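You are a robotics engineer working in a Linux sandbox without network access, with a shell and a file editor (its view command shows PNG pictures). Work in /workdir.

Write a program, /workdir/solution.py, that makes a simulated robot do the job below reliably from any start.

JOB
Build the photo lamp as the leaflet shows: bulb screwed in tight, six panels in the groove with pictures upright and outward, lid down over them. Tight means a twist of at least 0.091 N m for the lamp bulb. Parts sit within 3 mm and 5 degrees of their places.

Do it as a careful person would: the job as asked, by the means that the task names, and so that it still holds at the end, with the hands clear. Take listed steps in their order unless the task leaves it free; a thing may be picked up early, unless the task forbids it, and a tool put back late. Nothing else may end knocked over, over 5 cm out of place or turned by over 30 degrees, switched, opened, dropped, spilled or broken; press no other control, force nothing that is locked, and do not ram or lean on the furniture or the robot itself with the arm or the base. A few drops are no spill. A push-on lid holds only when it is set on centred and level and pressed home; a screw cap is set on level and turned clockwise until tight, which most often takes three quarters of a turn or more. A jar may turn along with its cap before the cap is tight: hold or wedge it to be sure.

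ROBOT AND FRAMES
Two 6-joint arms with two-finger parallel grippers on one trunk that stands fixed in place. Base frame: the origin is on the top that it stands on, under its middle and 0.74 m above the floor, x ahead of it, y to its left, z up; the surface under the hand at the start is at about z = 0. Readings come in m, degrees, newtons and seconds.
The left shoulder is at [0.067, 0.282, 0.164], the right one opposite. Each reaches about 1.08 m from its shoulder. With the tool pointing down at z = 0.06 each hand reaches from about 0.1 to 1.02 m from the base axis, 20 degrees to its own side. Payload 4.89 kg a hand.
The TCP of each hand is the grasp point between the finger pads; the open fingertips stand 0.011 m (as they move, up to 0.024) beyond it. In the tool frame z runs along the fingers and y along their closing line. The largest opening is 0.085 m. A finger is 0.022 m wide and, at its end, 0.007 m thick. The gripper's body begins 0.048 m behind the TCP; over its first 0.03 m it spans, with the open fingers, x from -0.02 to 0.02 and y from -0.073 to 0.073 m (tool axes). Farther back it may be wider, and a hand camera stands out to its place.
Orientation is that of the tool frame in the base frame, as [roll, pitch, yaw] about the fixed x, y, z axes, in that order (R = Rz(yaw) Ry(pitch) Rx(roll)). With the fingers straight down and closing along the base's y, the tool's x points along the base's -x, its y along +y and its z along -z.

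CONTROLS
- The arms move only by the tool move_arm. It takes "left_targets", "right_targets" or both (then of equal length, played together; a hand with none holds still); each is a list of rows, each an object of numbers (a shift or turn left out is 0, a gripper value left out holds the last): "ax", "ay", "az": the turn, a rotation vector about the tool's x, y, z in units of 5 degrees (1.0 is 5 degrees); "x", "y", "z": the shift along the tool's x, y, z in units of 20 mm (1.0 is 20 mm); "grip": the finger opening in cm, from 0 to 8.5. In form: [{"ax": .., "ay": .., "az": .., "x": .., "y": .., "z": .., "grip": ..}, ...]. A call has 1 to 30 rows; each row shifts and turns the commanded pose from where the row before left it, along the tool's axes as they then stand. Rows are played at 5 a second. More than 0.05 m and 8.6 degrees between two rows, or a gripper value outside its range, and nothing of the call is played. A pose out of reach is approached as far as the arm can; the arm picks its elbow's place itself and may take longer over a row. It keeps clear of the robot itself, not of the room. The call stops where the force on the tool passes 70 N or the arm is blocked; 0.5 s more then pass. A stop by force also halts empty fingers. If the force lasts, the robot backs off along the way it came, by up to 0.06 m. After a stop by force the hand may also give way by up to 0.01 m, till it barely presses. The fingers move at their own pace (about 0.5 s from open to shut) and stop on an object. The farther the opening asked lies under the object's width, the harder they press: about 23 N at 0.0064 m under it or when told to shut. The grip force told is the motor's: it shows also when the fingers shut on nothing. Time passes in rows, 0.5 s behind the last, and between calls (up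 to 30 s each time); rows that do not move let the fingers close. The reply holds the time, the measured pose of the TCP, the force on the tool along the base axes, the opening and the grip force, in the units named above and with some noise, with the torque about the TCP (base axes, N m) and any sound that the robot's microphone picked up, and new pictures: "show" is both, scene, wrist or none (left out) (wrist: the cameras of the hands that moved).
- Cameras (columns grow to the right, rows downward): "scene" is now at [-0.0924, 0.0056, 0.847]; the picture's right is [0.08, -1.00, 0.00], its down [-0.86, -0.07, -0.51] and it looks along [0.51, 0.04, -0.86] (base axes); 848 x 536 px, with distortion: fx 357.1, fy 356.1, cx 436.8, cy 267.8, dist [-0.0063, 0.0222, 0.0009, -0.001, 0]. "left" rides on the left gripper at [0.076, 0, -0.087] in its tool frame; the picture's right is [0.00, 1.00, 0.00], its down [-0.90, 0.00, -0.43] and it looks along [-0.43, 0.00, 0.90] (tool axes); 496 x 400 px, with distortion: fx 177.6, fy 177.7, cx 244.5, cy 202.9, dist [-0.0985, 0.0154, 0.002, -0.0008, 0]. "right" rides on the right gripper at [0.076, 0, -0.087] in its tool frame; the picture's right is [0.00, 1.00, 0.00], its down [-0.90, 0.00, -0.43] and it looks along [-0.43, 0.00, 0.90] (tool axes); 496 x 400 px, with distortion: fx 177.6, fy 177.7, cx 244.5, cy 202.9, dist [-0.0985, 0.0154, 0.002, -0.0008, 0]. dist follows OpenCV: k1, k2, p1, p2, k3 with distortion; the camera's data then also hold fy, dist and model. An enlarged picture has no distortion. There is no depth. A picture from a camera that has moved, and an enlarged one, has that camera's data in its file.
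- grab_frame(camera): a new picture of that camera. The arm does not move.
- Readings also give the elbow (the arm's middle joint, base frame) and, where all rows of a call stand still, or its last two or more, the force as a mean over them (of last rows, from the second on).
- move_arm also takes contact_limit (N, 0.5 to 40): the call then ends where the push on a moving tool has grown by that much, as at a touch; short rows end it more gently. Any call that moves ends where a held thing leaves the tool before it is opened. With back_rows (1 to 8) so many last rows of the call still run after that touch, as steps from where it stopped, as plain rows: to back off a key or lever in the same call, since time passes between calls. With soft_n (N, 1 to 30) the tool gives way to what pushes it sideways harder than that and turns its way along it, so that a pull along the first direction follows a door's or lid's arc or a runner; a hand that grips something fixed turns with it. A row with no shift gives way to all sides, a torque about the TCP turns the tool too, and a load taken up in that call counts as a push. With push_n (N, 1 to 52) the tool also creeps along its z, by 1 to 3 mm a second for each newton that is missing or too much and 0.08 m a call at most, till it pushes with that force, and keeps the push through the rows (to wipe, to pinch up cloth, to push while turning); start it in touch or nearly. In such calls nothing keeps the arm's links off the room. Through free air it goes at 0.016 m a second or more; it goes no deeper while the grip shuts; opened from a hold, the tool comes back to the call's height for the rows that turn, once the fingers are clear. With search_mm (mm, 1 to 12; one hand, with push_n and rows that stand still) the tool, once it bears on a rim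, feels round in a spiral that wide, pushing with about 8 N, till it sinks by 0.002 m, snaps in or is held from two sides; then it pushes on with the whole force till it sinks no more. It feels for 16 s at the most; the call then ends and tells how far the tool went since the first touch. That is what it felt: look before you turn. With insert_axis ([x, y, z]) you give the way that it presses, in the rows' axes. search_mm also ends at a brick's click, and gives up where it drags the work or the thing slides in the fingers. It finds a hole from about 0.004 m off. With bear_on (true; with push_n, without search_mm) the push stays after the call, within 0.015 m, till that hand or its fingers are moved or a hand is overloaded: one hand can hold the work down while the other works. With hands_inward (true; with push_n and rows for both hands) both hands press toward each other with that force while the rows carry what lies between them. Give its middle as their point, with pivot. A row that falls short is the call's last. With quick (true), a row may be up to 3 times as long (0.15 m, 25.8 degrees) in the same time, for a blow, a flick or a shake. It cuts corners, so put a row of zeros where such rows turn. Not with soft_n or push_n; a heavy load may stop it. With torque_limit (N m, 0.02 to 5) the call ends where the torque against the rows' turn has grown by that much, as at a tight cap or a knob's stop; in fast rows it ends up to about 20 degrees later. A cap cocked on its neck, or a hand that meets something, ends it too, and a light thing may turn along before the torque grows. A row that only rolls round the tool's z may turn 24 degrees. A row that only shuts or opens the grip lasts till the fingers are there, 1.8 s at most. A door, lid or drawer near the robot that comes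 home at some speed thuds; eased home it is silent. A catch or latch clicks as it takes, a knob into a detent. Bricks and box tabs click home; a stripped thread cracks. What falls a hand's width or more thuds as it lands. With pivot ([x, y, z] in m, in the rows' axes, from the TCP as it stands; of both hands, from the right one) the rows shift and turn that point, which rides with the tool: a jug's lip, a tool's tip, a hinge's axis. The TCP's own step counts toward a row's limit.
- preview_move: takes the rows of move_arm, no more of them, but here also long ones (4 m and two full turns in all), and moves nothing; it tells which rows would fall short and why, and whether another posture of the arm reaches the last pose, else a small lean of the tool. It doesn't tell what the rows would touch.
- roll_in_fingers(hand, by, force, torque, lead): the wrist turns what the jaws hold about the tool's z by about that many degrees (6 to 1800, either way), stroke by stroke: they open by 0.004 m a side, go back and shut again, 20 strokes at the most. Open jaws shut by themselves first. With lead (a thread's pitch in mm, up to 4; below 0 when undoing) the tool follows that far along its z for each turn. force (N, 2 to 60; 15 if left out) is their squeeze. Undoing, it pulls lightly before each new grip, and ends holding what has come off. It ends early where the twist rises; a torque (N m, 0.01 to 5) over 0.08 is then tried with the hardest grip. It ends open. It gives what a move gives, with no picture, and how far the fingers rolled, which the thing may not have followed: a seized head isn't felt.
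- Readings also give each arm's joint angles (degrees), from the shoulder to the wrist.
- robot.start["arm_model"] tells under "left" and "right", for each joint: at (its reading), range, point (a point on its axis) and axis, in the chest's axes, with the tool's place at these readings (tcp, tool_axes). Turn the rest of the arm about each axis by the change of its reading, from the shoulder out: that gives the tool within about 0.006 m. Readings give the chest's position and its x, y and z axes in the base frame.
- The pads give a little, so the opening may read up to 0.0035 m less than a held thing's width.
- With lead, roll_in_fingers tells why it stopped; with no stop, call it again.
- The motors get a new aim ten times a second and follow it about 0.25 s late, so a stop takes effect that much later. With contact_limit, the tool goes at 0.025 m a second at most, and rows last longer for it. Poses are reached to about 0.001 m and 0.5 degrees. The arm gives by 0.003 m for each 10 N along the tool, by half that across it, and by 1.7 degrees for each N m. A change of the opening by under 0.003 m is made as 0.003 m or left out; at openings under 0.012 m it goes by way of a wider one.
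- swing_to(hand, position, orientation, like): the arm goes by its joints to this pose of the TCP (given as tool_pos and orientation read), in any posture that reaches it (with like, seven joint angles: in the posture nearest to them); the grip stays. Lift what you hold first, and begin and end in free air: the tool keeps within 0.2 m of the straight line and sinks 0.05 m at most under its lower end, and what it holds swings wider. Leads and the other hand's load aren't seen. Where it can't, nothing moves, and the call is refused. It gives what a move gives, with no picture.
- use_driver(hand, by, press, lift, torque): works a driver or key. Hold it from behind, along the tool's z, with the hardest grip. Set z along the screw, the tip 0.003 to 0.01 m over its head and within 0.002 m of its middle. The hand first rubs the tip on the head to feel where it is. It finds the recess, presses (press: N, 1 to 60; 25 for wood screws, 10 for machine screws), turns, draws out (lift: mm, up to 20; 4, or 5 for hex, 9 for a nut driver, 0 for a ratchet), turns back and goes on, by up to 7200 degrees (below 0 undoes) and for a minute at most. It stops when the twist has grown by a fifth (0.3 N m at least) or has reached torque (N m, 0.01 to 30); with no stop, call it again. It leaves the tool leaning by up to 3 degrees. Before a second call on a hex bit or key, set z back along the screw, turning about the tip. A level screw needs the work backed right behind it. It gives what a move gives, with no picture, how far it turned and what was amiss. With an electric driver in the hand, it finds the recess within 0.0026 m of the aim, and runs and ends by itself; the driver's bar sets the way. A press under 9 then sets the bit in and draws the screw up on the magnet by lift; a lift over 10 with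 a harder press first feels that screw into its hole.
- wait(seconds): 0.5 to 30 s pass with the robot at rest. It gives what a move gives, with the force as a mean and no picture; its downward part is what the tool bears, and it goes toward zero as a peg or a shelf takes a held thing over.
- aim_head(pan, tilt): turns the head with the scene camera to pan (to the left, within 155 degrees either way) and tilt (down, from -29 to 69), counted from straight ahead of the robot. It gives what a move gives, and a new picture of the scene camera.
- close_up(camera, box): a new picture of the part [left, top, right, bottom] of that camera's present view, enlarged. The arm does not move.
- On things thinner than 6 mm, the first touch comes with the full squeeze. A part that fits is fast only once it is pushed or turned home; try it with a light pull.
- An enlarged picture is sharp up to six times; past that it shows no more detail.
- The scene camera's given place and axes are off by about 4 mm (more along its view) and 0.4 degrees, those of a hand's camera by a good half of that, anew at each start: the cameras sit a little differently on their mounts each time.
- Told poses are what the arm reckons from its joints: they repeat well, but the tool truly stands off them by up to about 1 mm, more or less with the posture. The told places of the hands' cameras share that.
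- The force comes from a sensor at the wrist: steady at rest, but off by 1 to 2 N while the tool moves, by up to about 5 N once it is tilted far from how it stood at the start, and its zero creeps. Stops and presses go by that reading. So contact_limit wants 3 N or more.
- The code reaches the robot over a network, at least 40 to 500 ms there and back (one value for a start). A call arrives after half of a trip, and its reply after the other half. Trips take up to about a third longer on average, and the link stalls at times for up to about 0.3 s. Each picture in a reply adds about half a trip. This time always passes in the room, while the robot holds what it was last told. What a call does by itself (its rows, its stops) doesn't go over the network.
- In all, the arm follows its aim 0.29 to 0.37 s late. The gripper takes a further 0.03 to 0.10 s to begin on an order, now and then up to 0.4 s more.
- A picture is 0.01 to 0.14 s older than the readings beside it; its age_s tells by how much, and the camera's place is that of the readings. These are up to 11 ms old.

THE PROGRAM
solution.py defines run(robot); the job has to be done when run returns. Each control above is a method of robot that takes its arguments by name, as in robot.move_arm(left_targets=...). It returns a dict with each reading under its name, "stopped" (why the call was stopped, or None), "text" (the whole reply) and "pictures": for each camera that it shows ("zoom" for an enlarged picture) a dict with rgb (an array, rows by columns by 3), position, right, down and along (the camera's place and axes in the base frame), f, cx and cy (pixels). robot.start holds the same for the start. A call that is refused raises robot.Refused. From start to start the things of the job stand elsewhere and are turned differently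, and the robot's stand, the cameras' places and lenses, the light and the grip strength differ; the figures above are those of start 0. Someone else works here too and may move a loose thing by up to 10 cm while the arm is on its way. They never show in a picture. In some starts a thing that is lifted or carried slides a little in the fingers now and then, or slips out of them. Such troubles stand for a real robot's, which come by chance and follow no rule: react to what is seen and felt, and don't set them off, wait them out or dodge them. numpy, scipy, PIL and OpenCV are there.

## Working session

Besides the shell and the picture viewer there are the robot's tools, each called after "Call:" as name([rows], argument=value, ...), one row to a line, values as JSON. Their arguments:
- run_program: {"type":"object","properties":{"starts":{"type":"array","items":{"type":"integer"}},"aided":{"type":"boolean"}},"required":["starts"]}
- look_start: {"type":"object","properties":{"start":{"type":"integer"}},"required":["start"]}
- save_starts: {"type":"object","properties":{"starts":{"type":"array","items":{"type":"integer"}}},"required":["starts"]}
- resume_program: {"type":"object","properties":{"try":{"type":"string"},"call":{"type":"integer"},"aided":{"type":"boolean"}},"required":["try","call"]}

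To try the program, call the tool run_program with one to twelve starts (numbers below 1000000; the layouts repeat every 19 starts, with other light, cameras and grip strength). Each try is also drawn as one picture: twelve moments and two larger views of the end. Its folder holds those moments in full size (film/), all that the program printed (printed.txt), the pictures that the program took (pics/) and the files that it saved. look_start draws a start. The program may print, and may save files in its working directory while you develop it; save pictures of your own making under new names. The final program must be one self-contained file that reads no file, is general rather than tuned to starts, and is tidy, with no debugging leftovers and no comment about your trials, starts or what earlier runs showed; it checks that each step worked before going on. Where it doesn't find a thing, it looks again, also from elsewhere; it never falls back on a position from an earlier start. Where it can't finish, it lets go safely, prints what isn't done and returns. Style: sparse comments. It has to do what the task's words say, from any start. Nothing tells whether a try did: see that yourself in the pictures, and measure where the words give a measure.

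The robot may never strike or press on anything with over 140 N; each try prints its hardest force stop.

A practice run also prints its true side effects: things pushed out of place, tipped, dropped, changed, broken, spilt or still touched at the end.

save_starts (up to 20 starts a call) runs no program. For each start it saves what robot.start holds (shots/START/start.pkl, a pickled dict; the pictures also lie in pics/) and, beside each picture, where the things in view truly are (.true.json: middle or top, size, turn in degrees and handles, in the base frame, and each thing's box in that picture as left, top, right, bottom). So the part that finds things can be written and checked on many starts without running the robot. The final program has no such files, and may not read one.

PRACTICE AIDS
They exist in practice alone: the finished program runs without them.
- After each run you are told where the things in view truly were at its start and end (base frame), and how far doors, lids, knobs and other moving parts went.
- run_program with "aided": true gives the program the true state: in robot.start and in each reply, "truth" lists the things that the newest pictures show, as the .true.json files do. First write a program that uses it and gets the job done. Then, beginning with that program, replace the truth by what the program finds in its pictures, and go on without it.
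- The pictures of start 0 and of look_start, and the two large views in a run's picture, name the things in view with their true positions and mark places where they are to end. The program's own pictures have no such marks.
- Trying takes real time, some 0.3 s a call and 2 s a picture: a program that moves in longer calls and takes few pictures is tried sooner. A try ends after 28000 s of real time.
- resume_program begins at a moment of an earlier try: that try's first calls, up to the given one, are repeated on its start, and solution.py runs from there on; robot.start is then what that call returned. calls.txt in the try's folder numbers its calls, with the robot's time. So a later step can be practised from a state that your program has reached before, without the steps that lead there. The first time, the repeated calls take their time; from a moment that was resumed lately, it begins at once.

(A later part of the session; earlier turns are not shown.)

```bash
cd /workdir; ls; wc -l src/*; cat build.sh
```

```text
R.npy
__pycache__
all.png
brief.sh
build.sh
bulbviews.pkl
common.py
dev.py
drop.py
ed.py
exp.py
fal.py
fallen.pkl
fallen2.pkl
full.py
geo1.py
lg.sh
m1.png
m2.png
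m3.png
mont.py
pics
plan.py
runs
s2.sh
shots
solution.py
src
src_v1
src_v2
start0
sum.sh
t1.py
t10.py
t11.py
t12.py
t13.py
t14.py
t15.py
t16.py
t17.py
t18.py
t19.py
t2.py
t20.py
t21.py
t22.py
t23.py
t24.py
t25.py
t26.py
t27.py
t28.py
t3.py
t4.py
t5.py
t6.py
t7.py
t8.py
t9.py
truth.txt
x0.npy
   326 src/10_core.py
   294 src/20_arm.py
   459 src/30_see.py
   251 src/40_bench.py
   219 src/50_bulb.py
   139 src/60_panels.py
   241 src/63_loose.py
    55 src/66_leans.py
   147 src/70_lid.py
    67 src/80_run.py
    42 src/90_dev.py
  2240 total
#!/bin/bash
# build.sh exp.py [state.pkl]
cd /workdir; cat src/[1-8]*.py src/90_dev.py > solution.py
if [ -n "$2" ]; then python - "$2" >> solution.py <<'P'
import sys,pickle,base64,zlib
d,arms,n=pickle.load(open(sys.argv[1],'rb'))
for a in arms.values(): a['lens']['rgb']=a['lens']['rgb']*0
print('BLOB=',base64.b64encode(zlib.compress(pickle.dumps((d,arms,n)))))
P
fi
cat $1 >> solution.py; python -m py_compile solution.py
```

```bash
cd /workdir; cat src/10_core.py src/20_arm.py
```

```text
"""Builds the photo lamp: bulb, six panels, lid."""
import copy
from collections import Counter
from contextlib import suppress
from itertools import product

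import cv2
import numpy as np
from scipy.ndimage import gaussian_filter1d, map_coordinates
from scipy.optimize import least_squares
from scipy.spatial.distance import cdist
from scipy.spatial.transform import Rotation

# Sizes of the parts, in metres. Hexagons are given by their apothem.
PLATE, PLATE_Z, RIM = 0.0535, 0.024, 0.0646
GROOVE, GROOVE_Z = 0.0559, 0.012
SOCKET_Z = 0.040
PANEL = np.array([0.0590, 0.004, 0.090])
BOARD_Z, HOLDER_Z = 0.009, 0.023
HOLDERS = [np.array([x, y, 0.0]) for y in (-0.05, 0.05) for x in (0.055, 0.0, -0.055)]
BULB_R, BULB_LENGTH, COLLAR, DOME, PITCH = 0.013, 0.066, 0.018, 0.053, 0.0028
BULB_HOME = 0.027
LID_TOP, KNOB_TOP, KNOB_R = 0.012, 0.034, 0.0125

X, Y, Z = np.eye(3)


class Trouble(Exception):
    """A step did not work."""


class Blocked(Trouble):
    """No pose or way could be planned; nothing has gone wrong with the things."""


# ---------------------------------------------------------------- geometry

def unit(v):
    return v / np.linalg.norm(v, axis=-1, keepdims=True)


def turn(vector):
    return Rotation.from_rotvec(vector, degrees=True).as_matrix()


def turn_of(R):
    return Rotation.from_matrix(R).as_rotvec(degrees=True)


def pose(p=(0, 0, 0), R=np.eye(3)):
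    T = np.eye(4)
    T[:3, :3], T[:3, 3] = R, p
    return T


def flat(x, y, yaw, z=0.0):
    return pose([x, y, z], turn(yaw * Z))


def nudge(T, step):
    """T shifted (m) and turned (degrees) in its own axes."""
    return T @ pose(step[:3], turn(step[3:6]))


def shifted(T, d):
    return pose(d) @ T


def backed(T, distance):
    return T @ pose(-distance * Z)


def apply(T, P):
    return np.asarray(P) @ T[:3, :3].T + T[:3, 3]


def inv(T):
    return np.linalg.inv(T)


def heading(v):
    return np.degrees(np.arctan2(v[1], v[0]))


def angle(a, b):
    return np.degrees(np.arccos(np.clip(unit(a) @ unit(b), -1, 1)))


def align(a, b):
    """The shortest turn from direction a to b."""
    return turn(angle(a, b) * unit(np.cross(a, b) + 1e-12))


def wrap(a, period=360.0):
    return (a + period / 2) % period - period / 2


def gap(A, B):
    """Distance and angle between two poses."""
    return np.linalg.norm(A[:3, 3] - B[:3, 3]), np.linalg.norm(turn_of(A[:3, :3].T @ B[:3, :3]))


def downward(p, yaw):
    """Tool pose with the fingers down; the camera is on the side opposite to the heading yaw."""
    return pose(p, turn(yaw * Z) @ np.diag([-1.0, 1.0, -1.0]))


def corners(low, high):
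    return np.array([[x, y, z] for x in (low[0], high[0]) for y in (low[1], high[1]) for z in (low[2], high[2])])


def segment(a, b, count, margin=0.08):
    """Points and tangents along a straight edge."""
    a, b = np.asarray(a, float), np.asarray(b, float)
    s = np.linspace(margin, 1 - margin, count)[:, None]
    return np.c_[a + s * (b - a), np.tile(unit(b - a), (count, 1))]


def hexagon(apothem, z):
    a = np.radians(60 * np.arange(6))
    return np.c_[np.cos(a), np.sin(a), 0 * a] * apothem / np.cos(np.pi / 6) + z * Z


def outline(points, count):
    return np.vstack([segment(a, b, count) for a, b in zip(points, np.roll(points, -1, 0))])


def circle(radius, z, count):
    a = np.linspace(0, 2 * np.pi, count, endpoint=False)
    return np.c_[radius * np.cos(a), radius * np.sin(a), z + 0 * a, -np.sin(a), np.cos(a), 0 * a]


def rectangle(a, b, z):
    return np.array([[a, b, z], [-a, b, z], [-a, -b, z], [a, -b, z]])


def grid(*ranges):
    return np.stack(np.meshgrid(*ranges, indexing="ij"), -1).reshape(-1, len(ranges))


def steps(limit, step):
    count = int(round(limit / step))
    return step * np.arange(-count, count + 1)


def placed(T, edges):
    return np.c_[apply(T, edges[:, :3]), edges[:, 3:6] @ T[:3, :3].T]


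def beads(a, b, radius):
    """Balls (x, y, z, radius) along a line."""
    a, b = np.asarray(a, float), np.asarray(b, float)
    s = np.linspace(0, 1, int(np.linalg.norm(b - a) / max(0.7 * radius, 0.012)) + 2)[:, None]
    return np.c_[a + s * (b - a), np.full(len(s), radius)]


def carried(T, balls):
    return np.c_[apply(T, balls[:, :3]), balls[:, 3]]


def distances(balls, others):
    """For each of the others, the gap to the nearest ball."""
    return (cdist(balls[:, :3], others[:, :3]) - balls[:, 3:]).min(0) - others[:, 3]


# ---------------------------------------------------------------- pictures

def brightness(rgb):
    return np.log(rgb.mean(-1) + 8)


def darkness(rgb):
    return -brightness(rgb)


def whiteness(rgb):
    return np.log(rgb[..., 2] + 8)


def woodiness(rgb):
    return np.log((rgb[..., 0] + 8) / (rgb[..., 2] + 8))


def slopes(image, blur, knee):
    """The gradient, with lengths that level off at 1 beyond `knee`."""
    image = cv2.GaussianBlur(image.astype(np.float32), (0, 0), blur)
    g = np.dstack([cv2.Sobel(image, cv2.CV_32F, 1, 0), cv2.Sobel(image, cv2.CV_32F, 0, 1)]) / 8
    return g / (np.linalg.norm(g, axis=2, keepdims=True) + knee)


class View:
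    """A picture with its camera. The hulls of the hand (`own`) and of things (`hidden`) cover what lies behind them."""

    def __init__(self, picture, mount=np.zeros(6), white=None):
        self.rgb = np.asarray(picture["rgb"], np.float32)
        self.size = np.array(self.rgb.shape[1::-1])
        axes = np.c_[picture["right"], picture["down"], picture["along"]]
        self.told = pose(picture["position"], Rotation.from_matrix(axes).as_matrix())
        self.focal = np.array([picture["f"], picture.get("fy", picture["f"])])
        self.centre = np.array([picture["cx"], picture["cy"]])
        self.dist, self.white = picture.get("dist"), white
        self.own, self.hidden = [], []
        self.remount(mount)

    def remount(self, mount):
        self.T = nudge(self.told, mount)
        self.eye = self.T[:3, 3]

    def through(self, channel):
        """The same view in one channel."""
        view = copy.copy(self)
        view.rgb = 100 * channel(cv2.GaussianBlur(self.rgb, (0, 0), 0.7))[..., None]
        return view

    def pixels(self, P):
        c = (np.asarray(P) - self.eye) @ self.T[:3, :3]
        xy = c[..., :2] / np.maximum(c[..., 2:], 1e-3)
        if self.dist is not None:
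            k1, k2, p1, p2, k3 = self.dist
            xy = np.clip(xy, -3, 3)
            x, y = xy[..., 0], xy[..., 1]
            r = x * x + y * y
            g = 1 + r * (k1 + r * (k2 + r * k3))
            xy = np.stack([x * g + 2 * p1 * x * y + p2 * (r + 2 * x * x),
                           y * g + 2 * p2 * x * y + p1 * (r + 2 * y * y)], -1)
        return xy * self.focal + self.centre

    def cover(self, hulls):
        mask = np.zeros(self.rgb.shape[:2], np.uint8)
        for hull in hulls:
            uv = np.clip(self.pixels(hull), -8000, 8000).round().astype(np.int32)
            cv2.fillConvexPoly(mask, cv2.convexHull(uv), 1)
        return mask

    def free(self):
        mask = cv2.dilate(self.cover(self.own + self.hidden), np.ones((5, 5), np.uint8)) == 0
        mask[:3], mask[-3:], mask[:, :3], mask[:, -3:] = False, False, False, False
        return mask

    def sees(self, P):
        uv = np.clip(self.pixels(P).round(), 0, self.size - 1).astype(int)
        return self.free()[uv[..., 1], uv[..., 0]]

    def sample(self, uv, image=None):
        image = self.rgb if image is None else image
        at = [uv[..., 1], uv[..., 0]]
        return np.stack([map_coordinates(image[..., k], at, order=1, mode="nearest")
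                         for k in range(image.shape[2])], -1)

    def colours(self, P):
        return self.sample(self.pixels(P))

    def plan(self, middle, half, step):
        """The level plane through `middle` seen from above: colours, visibility and places."""
        a, b = (np.arange(-h, h + step / 2, step) for h in np.broadcast_to(half, 2))
        P = np.stack(np.broadcast_arrays(a[None, :], b[:, None], 0.0), -1) + middle
        uv = self.pixels(P).astype(np.float32)
        scale = step * self.focal[0] / np.linalg.norm(middle - self.eye)
        image = cv2.GaussianBlur(self.rgb, (0, 0), max(0.4 * scale, 0.5))
        return cv2.remap(image, uv[..., 0], uv[..., 1], cv2.INTER_LINEAR, borderMode=cv2.BORDER_REPLICATE), self.sees(P), P

    def best_shift(self, shapes, shifts, channel, blur):
        """Tries each wire shape at each shift on the gradient of a channel: (score, shape's index, shift)."""
        field = slopes(channel(self.rgb), blur, 0.03 / blur) * self.free()[..., None]
        best = (-1.0, 0, shifts[0])
        for k, edges in enumerate(shapes):
            P = edges[None, :, :3] + shifts[:, None]
            uv = self.pixels(P)
            along = unit(self.pixels(P + 1e-4 * edges[:, 3:6]) - uv + 1e-9)
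            u, v = np.moveaxis(np.clip(uv.round(), 0, self.size - 1).astype(int), -1, 0)
            score = (field[v, u, 0] * along[..., 1] - field[v, u, 1] * along[..., 0]).mean(1)
            if score.max() > best[0]:
                best = (score.max(), k, shifts[score.argmax()])
        return best

    def edges(self, edges, signs, reach):
        """Finds the strongest edge across each model edge point, within `reach` pixels.

        Sign 1 wants the side left of the tangent brighter, -1 darker, 0 takes any change of colour."""
        uv = self.pixels(edges[:, :3])
        along = unit(self.pixels(edges[:, :3] + 1e-4 * edges[:, 3:6]) - uv + 1e-9)
        across = np.c_[along[:, 1], -along[:, 0]]
        s = np.arange(-reach - 2, reach + 2.01, 0.5)
        line = uv[:, None] + s[None, :, None] * across[:, None]
        profile = sum(self.sample(line + k * along[:, None]) for k in (-1.5, 0, 1.5)) / 3
        slope = 2 * gaussian_filter1d(profile, 1.8, axis=1, order=1, mode="nearest")
        signs = np.broadcast_to(signs, len(edges))[:, None]
        strength = np.where(signs == 0, np.sqrt((slope ** 2).mean(2)), signs * slope.mean(2))
        k = (strength[:, 4:-4] * (1 - 0.4 * (s[4:-4] / reach) ** 2)).argmax(1) + 4
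        rows = np.arange(len(k))
        a, b, c = strength[rows, k - 1], strength[rows, k], strength[rows, k + 1]
        offset = s[k] + 0.5 * np.clip(0.5 * (a - c) / np.minimum(a - 2 * b + c, -1e-6), -1, 1)
        seen = self.sees(edges[:, :3])
        found = seen & (b > 0.8 + 0.015 * profile[rows, k].mean(1))
        return uv + offset[:, None] * across, across, found, seen


class Fit:
    """Least squares of a wire model on the edges of some views.

    model(x, view) gives edge points with tangents, and their signs; `slack` is how far x may stray from zero."""

    def __init__(self, views, model, slack, reaches=(8, 4, 2)):
        slack = np.asarray(slack, float)
        scaled = np.zeros(len(slack))
        for reach in reaches:
            hits = [view.edges(*model(scaled * slack, view), reach) for view in views]

            def misses(s):
                return [((view.pixels(model(s * slack, view)[0][:, :3]) - uv) * across).sum(1)[found]
                        for view, (uv, across, found, _) in zip(views, hits)]

            def residuals(s):
                r = np.concatenate(misses(s)) / (0.2 * reach)
                return np.r_[np.sign(r) * np.sqrt(np.log1p(r * r)), s]

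            scaled = least_squares(residuals, scaled, max_nfev=15, ftol=1e-4).x
        self.x = scaled * slack
        self.seen = [hit[3] for hit in hits]
        self.good = [hit[2].copy() for hit in hits]
        for good, miss in zip(self.good, misses(scaled)):
            good[good] = np.abs(miss) < 1.0
        self.count = sum(good.sum() for good in self.good)
        self.share = self.count / max(sum(seen.sum() for seen in self.seen), 1)


# ---------------------------------------------------------------- arms

CAMERA = pose([0.0757, 0, -0.087], turn(-25.48 * Y) @ turn(90 * Z))

HAND = np.vstack([beads(-0.242 * Z, -0.10 * Z, 0.045), beads([0, -0.054, -0.066], [0, 0.054, -0.066], 0.022),
                  beads([0.04, 0, -0.11], [0.078, 0, -0.09], 0.028)])
FINGERS = beads([0, -0.04, -0.005], [0, 0.04, -0.005], 0.025)
LINK_RADII = 0.06, 0.065, 0.05, 0.05, 0.05
FARTHEST = 0.61
SPARE = 0.013


def fingertip(width):
    """How far the fingertips stand beyond the TCP."""
    return 0.0245 - 0.0135 * (width / 0.085) ** 2


def finger_hulls(width):
    """Convex pieces of the gripper, in tool axes."""
    tip, half = fingertip(width), width / 2
    pieces = [corners([-0.02, -0.073, -0.078], [0.02, 0.073, -0.048])]
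    for side in (1, -1):
        pad = corners([-0.012, half, tip - 0.04], [0.012, half + 0.009, tip + 0.001])
        link = np.vstack([corners([-0.016, half + 0.005, tip - 0.04], [0.016, half + 0.022, tip - 0.018]),
                          corners([-0.02, 0.012, -0.07], [0.02, 0.05 + 0.6 * half, -0.05])])
        pieces += [pad * [1, side, 1], link * [1, side, 1]]
    return pieces


def finger_room(T, points, shut, opened):
    """The gap between these points and the fingers on their way in along z, and from open to shut."""
    x, y, z = apply(inv(T), points).T
    tip = fingertip(shut)
    wide = np.interp(z, [-0.048, tip - 0.025, tip - 0.018], [0.02, 0.016, 0.011])
    outer = np.interp(z, [-0.063, -0.0265, tip - 0.025, tip], [0.073, *(opened / 2 + np.array([0.032, 0.012, 0.008]))])
    inner = np.interp(z, [-0.048, -0.02], [-0.01, shut / 2])
    return np.max([np.abs(x) - wide, np.abs(y) - outer, inner - np.abs(y), z - tip], axis=0).min()


def route(A, B, spin=0.0, step=0.04, swing=8.0):
    """Poses on the straight way from A to B, with `spin` more degrees about the tool's z."""
    normal = np.cross(A[:3, 2], B[:3, 2])
    lean = angle(A[:3, 2], B[:3, 2]) * unit(normal + 1e-12)
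    roll = heading((turn(lean) @ A[:3, :3]).T @ B[:3, 0]) + spin
    shift = B[:3, 3] - A[:3, 3]
    count = int(np.ceil(max(np.linalg.norm(shift) / step, np.hypot(np.linalg.norm(lean), roll) / swing, 1) - 1e-9))
    return [pose(A[:3, 3] + s * shift, turn(s * lean) @ A[:3, :3] @ turn(s * roll * Z))
            for s in np.arange(1, count + 1) / count]


def rows_of(start, poses):
    rows = []
    for A, B in zip([start] + poses, poses):
        D = inv(A) @ B
        values = np.r_[D[:3, 3] / 0.02, turn_of(D[:3, :3]) / 5]
        rows.append(dict(zip(("x", "y", "z", "ax", "ay", "az"), map(float, values))))
    return rows


class Arm:
    def __init__(self, robot, name, readings):
        self.robot, self.name, self.readings = robot, name, readings
        self.side = 1 if name == "left" else -1
        chest = np.array(readings["chest position"])
        self.root = chest + robot.start["arm_model"][name]["point"][0]
        self.lens = robot.start["pictures"][name]
        self.mount = np.zeros(6)
        self.white = None
        self.load = self.held = self.thickness = None
        self.refused = []
        self.bias = np.eye(4)
        self.aim = self.tool

    def read(self, what):
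        return self.readings[f"{self.name}_{what}"]

    @property
    def tool(self):
        """The told pose, corrected so that it agrees with the hand's last picture."""
        R = Rotation.from_euler("xyz", self.read("orientation"), degrees=True).as_matrix()
        return self.bias @ pose(self.read("tool_pos"), R)

    @property
    def calibrated(self):
        return self.white is not None

    @property
    def width(self):
        return self.read("grip_width")

    def solve(self, T):
        """Joint angles (base, shoulder, elbow, pitch, bend, roll) and link points for a tool pose, or None."""
        mirror = np.array([1, -self.side, 1])
        z, x = T[:3, 2] * mirror, T[:3, 0] * mirror
        wrist = (T[:3, 3] - self.root) * mirror - 0.242 * z
        radius = np.hypot(*wrist[:2])
        if radius < 0.14:
            return None
        base = heading(wrist) - np.degrees(np.arcsin(0.134 / radius))
        ahead, inward = turn(base * Z).T[:2]
        link = unit(np.cross(z, inward))
        hub = wrist - 0.1 * link - 0.127 * inward
        length = np.hypot(hub @ ahead, hub[2])
        if not 0.13 < length < 0.81:
            return None
        elbow = np.degrees(np.arccos((length ** 2 - 0.425 ** 2 - 0.392 ** 2) / (2 * 0.425 * 0.392)))
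        lift = np.arctan2(hub @ ahead, hub[2]) - np.arccos((length ** 2 + 0.425 ** 2 - 0.392 ** 2) / (2 * 0.425 * length))
        pitch = np.degrees(lift) + elbow + 90 - np.degrees(np.arctan2(link @ ahead, link[2]))
        roll = np.degrees(np.arctan2(np.cross(-link, x) @ z, -link @ x))
        joints = np.array([base, np.degrees(lift), elbow, wrap(pitch - 100) + 100, angle(z, inward), roll])
        knee = 0.425 * (np.sin(lift) * ahead + np.cos(lift) * Z)
        points = np.array([0.138 * inward, knee + 0.138 * inward, knee, hub, wrist - 0.1 * link, wrist])
        return joints, points * mirror + self.root

    def body(self, T):
        """Balls that fill the arm and the hand, without the fingers."""
        solution = self.solve(T)
        if solution is None:
            return carried(T, HAND)
        points = solution[1]
        links = [beads(a, b, radius) for a, b, radius in zip(points, points[1:], LINK_RADII)]
        return np.vstack([beads(self.root, 1.15 * points[0] - 0.15 * self.root, 0.075), *links, carried(T, HAND)])

    def self_room(self, T, extra):
        """How far the hand and its load are from the zone that the controller keeps clear round the shoulder."""
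        solution = self.solve(T)
        if solution is None:
            return 0.0
        shoulder, elbow = solution[1][:2]
        zone = np.vstack([beads(self.root * [1, 1, 0], self.root, 0.08), beads(shoulder, elbow, 0.082),
                          beads(self.root, 1.15 * shoulder - 0.15 * self.root, 0.08)])
        return distances(carried(T, np.vstack([HAND, FINGERS, extra])), zone).min()

    def room(self, T, obstacles, extra=np.zeros((0, 4))):
        """Distances to each obstacle, the arm's own shoulder, the bench and the wall; `extra` balls ride with the tool."""
        balls = np.vstack([self.body(T), carried(T, extra)])
        x, _, z, radius = balls.T
        return np.r_[distances(balls, obstacles), self.self_room(T, extra), (z - radius).min(), FARTHEST - (x + radius).max()]

    def reaches(self, T, spare=0.0):
        solution = self.solve(T)
        low, high = np.array([[-165, -92, 8, -60, 15, -172], [165, 108, 159, 268, 165, 172]])
        if any(np.all(np.less(gap(T, bad), (0.02, 8))) for bad in self.refused):
            return False
        return solution is not None and bool(np.all((solution[0] > low + spare) & (solution[0] < high - spare)))

    def can_follow(self, start, poses):
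        if not all(self.reaches(T) for T in poses):
            return False
        solutions = [solution[0] for solution in map(self.solve, [start] + poses) if solution]
        return len(solutions) < 2 or np.abs(np.diff(solutions, axis=0)).max() < 60

    def way(self, stops, **pace):
        """Poses through these stops that keep the joints in range, or None."""
        poses = []
        for A, B in zip(stops, stops[1:]):
            if len(stops) > 2 and np.allclose(A, B):
                continue
            legs = (route(A, B, spin, **pace) for spin in (0, 360, -360))
            leg = next((leg for leg in legs if self.can_follow(A, leg)), None)
            if leg is None:
                return None
            poses += leg
        return poses

    def send(self, rows, **options):
        try:
            self.readings.update(self.robot.move_arm(**{self.name + "_targets": rows}, **options))
        except self.robot.Refused as refusal:
            raise Trouble(f"the robot refused a move: {refusal}") from None
        return self.readings["stopped"]

    def check_hold(self):
        if self.load is not None and self.width < 0.6 * self.thickness:
            name, self.load = self.load, None
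            raise Trouble(f"the {name} slipped out of the fingers")

    def follow(self, poses, grip=None, **options):
        """Plays the poses; returns why the arm stopped, or None."""
        for k in range(0, len(poses), 30):
            part = poses[k:k + 30]
            rows = rows_of(self.aim, part)
            if grip is not None and k == 0:
                rows[0]["grip"] = 100 * grip
            stopped = self.send(rows, **options)
            short = not stopped and "out of reach" in self.readings["text"] and gap(self.tool, part[-1])[0] > 0.004
            self.aim = self.tool if stopped or short else part[-1]
            self.check_hold()
            if short:
                self.refused.append(part[-1])
                raise Trouble(f"the {self.name} arm fell short of its aim")
            if stopped:
                return stopped
        return None

    def play(self, poses, grip=None):
        stopped = self.follow(poses, grip)
        if stopped:
            raise Trouble(stopped)

    def move(self, goal, grip=None, step=0.02):
        self.play(route(self.aim, goal, step=step), grip)

    def rebase(self):
        """In free air the tool is where it was told to be."""
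        if gap(self.tool, self.aim)[0] > 0.002:
            self.aim = self.tool

    def settle(self, goal, step=0.02):
        """Moves to the goal, allowing for how far the tool now stands off its aim."""
        self.move(goal @ inv(self.tool) @ self.aim, step=step)

    def feel(self, goal, force=5.0, step=0.004):
        """Settles at the goal unless it touches something on the way; tells whether it did."""
        before = np.array(self.read("wrist_force"))
        stopped = self.follow(route(self.aim, goal @ inv(self.tool) @ self.aim, step=step), contact_limit=force)
        return stopped is not None or np.linalg.norm(self.read("wrist_force") - before) > 0.7 * force

    def search(self):
        """Presses down lightly and feels round for an opening."""
        self.send([{}] * 3, push_n=6, search_mm=3, insert_axis=[float(v) for v in -self.aim[2, :3]])
        self.aim = self.tool
        self.check_hold()

    def wipe(self, way):
        """Moves sideways while it presses lightly along the fingers."""
        self.send([{}] * 5 + rows_of(self.aim, route(self.aim, shifted(self.aim, way), step=0.003)), push_n=6, soft_n=9)
        self.aim = self.tool

    def grip(self, width):
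        self.send([{"grip": 100 * width}])

    def close_on(self, name, T, width):
        """Shuts the fingers on a thing at T that should be this wide."""
        for opening in (width - 0.012, 0.0) if width > 0.04 else (0.0,):
            self.grip(opening)
            if abs(self.width - width) > max(0.002, 0.15 * width):
                self.grip(min(width + 0.014, 0.085))
                raise Trouble(f"the fingers missed the {name}")
        self.load, self.held, self.thickness = name, inv(self.tool) @ T, width

    def let_go(self, opening):
        self.load = None
        self.grip(opening)

    def take_from(self, giver, G, width):
        """Grips what the other hand holds at G, where it is this wide; that hand lets go and draws back."""
        self.move(backed(giver.thing @ G, 0.035), width + SPARE)
        if self.feel(giver.thing @ G, 4.0) and gap(self.tool, giver.thing @ G)[0] > 0.003:
            raise Trouble(f"something is in the way of the fingers at the {giver.load}")
        self.close_on(giver.load, giver.thing, width)
        giver.let_go(giver.thickness + SPARE)
        giver.move(backed(giver.aim, 0.06), step=0.015)

    @property
    def thing(self):
        """The pose of what the fingers hold."""
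        return self.tool @ self.held

    def slides(self, most=0.015):
        """Where it would be, had it slid towards the fingertips."""
        return [shifted(self.thing, d * self.tool[:3, 2]) for d in np.arange(0, most + 0.001, 0.005)]

    def accept(self, results):
        """Takes over the best fit (pose, fit) of the held thing; one far from the present pose has to be clearly better."""
        T, fit = max(results, key=lambda result: result[1].share - 15 * min(gap(result[0], self.thing)[0], 0.008))
        print("held", self.load, (inv(self.thing) @ T)[:3, 3] * 1000, turn_of((inv(self.thing) @ T)[:3, :3]), fit.share, fit.count)
        if fit.share > 0.52:
            self.held = inv(self.tool) @ T
        return fit.share > 0.52

    def look(self, points=None):
        """A picture of the hand's camera: whole, or enlarged so that it holds these points."""
        self.readings.update(self.robot.wait(seconds=0.5))
        self.check_hold()
        if points is None:
            picture = self.robot.grab_frame(camera=self.name)["pictures"][self.name]
        else:
            lens = View(self.lens)
            lens.told = self.tool @ CAMERA
            lens.remount(self.mount)
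            uv = lens.pixels(points)
            low, high = np.clip([uv.min(0) - 4, uv.max(0) + 4], 0, lens.size)
            half = np.maximum((high - low) / 2, [42, 34])
            middle = np.clip((low + high) / 2, half, lens.size - half)
            box = [int(v) for v in np.r_[middle - half, middle + half]]
            picture = self.robot.close_up(camera=self.name, box=box)["pictures"]["zoom"]
        view = View(picture, self.mount, self.white)
        correction = view.told @ inv(CAMERA) @ inv(self.tool)
        self.bias, self.aim = correction @ self.bias, correction @ self.aim
        view.own = [apply(self.tool, hull) for hull in finger_hulls(self.width)]
        return view
```

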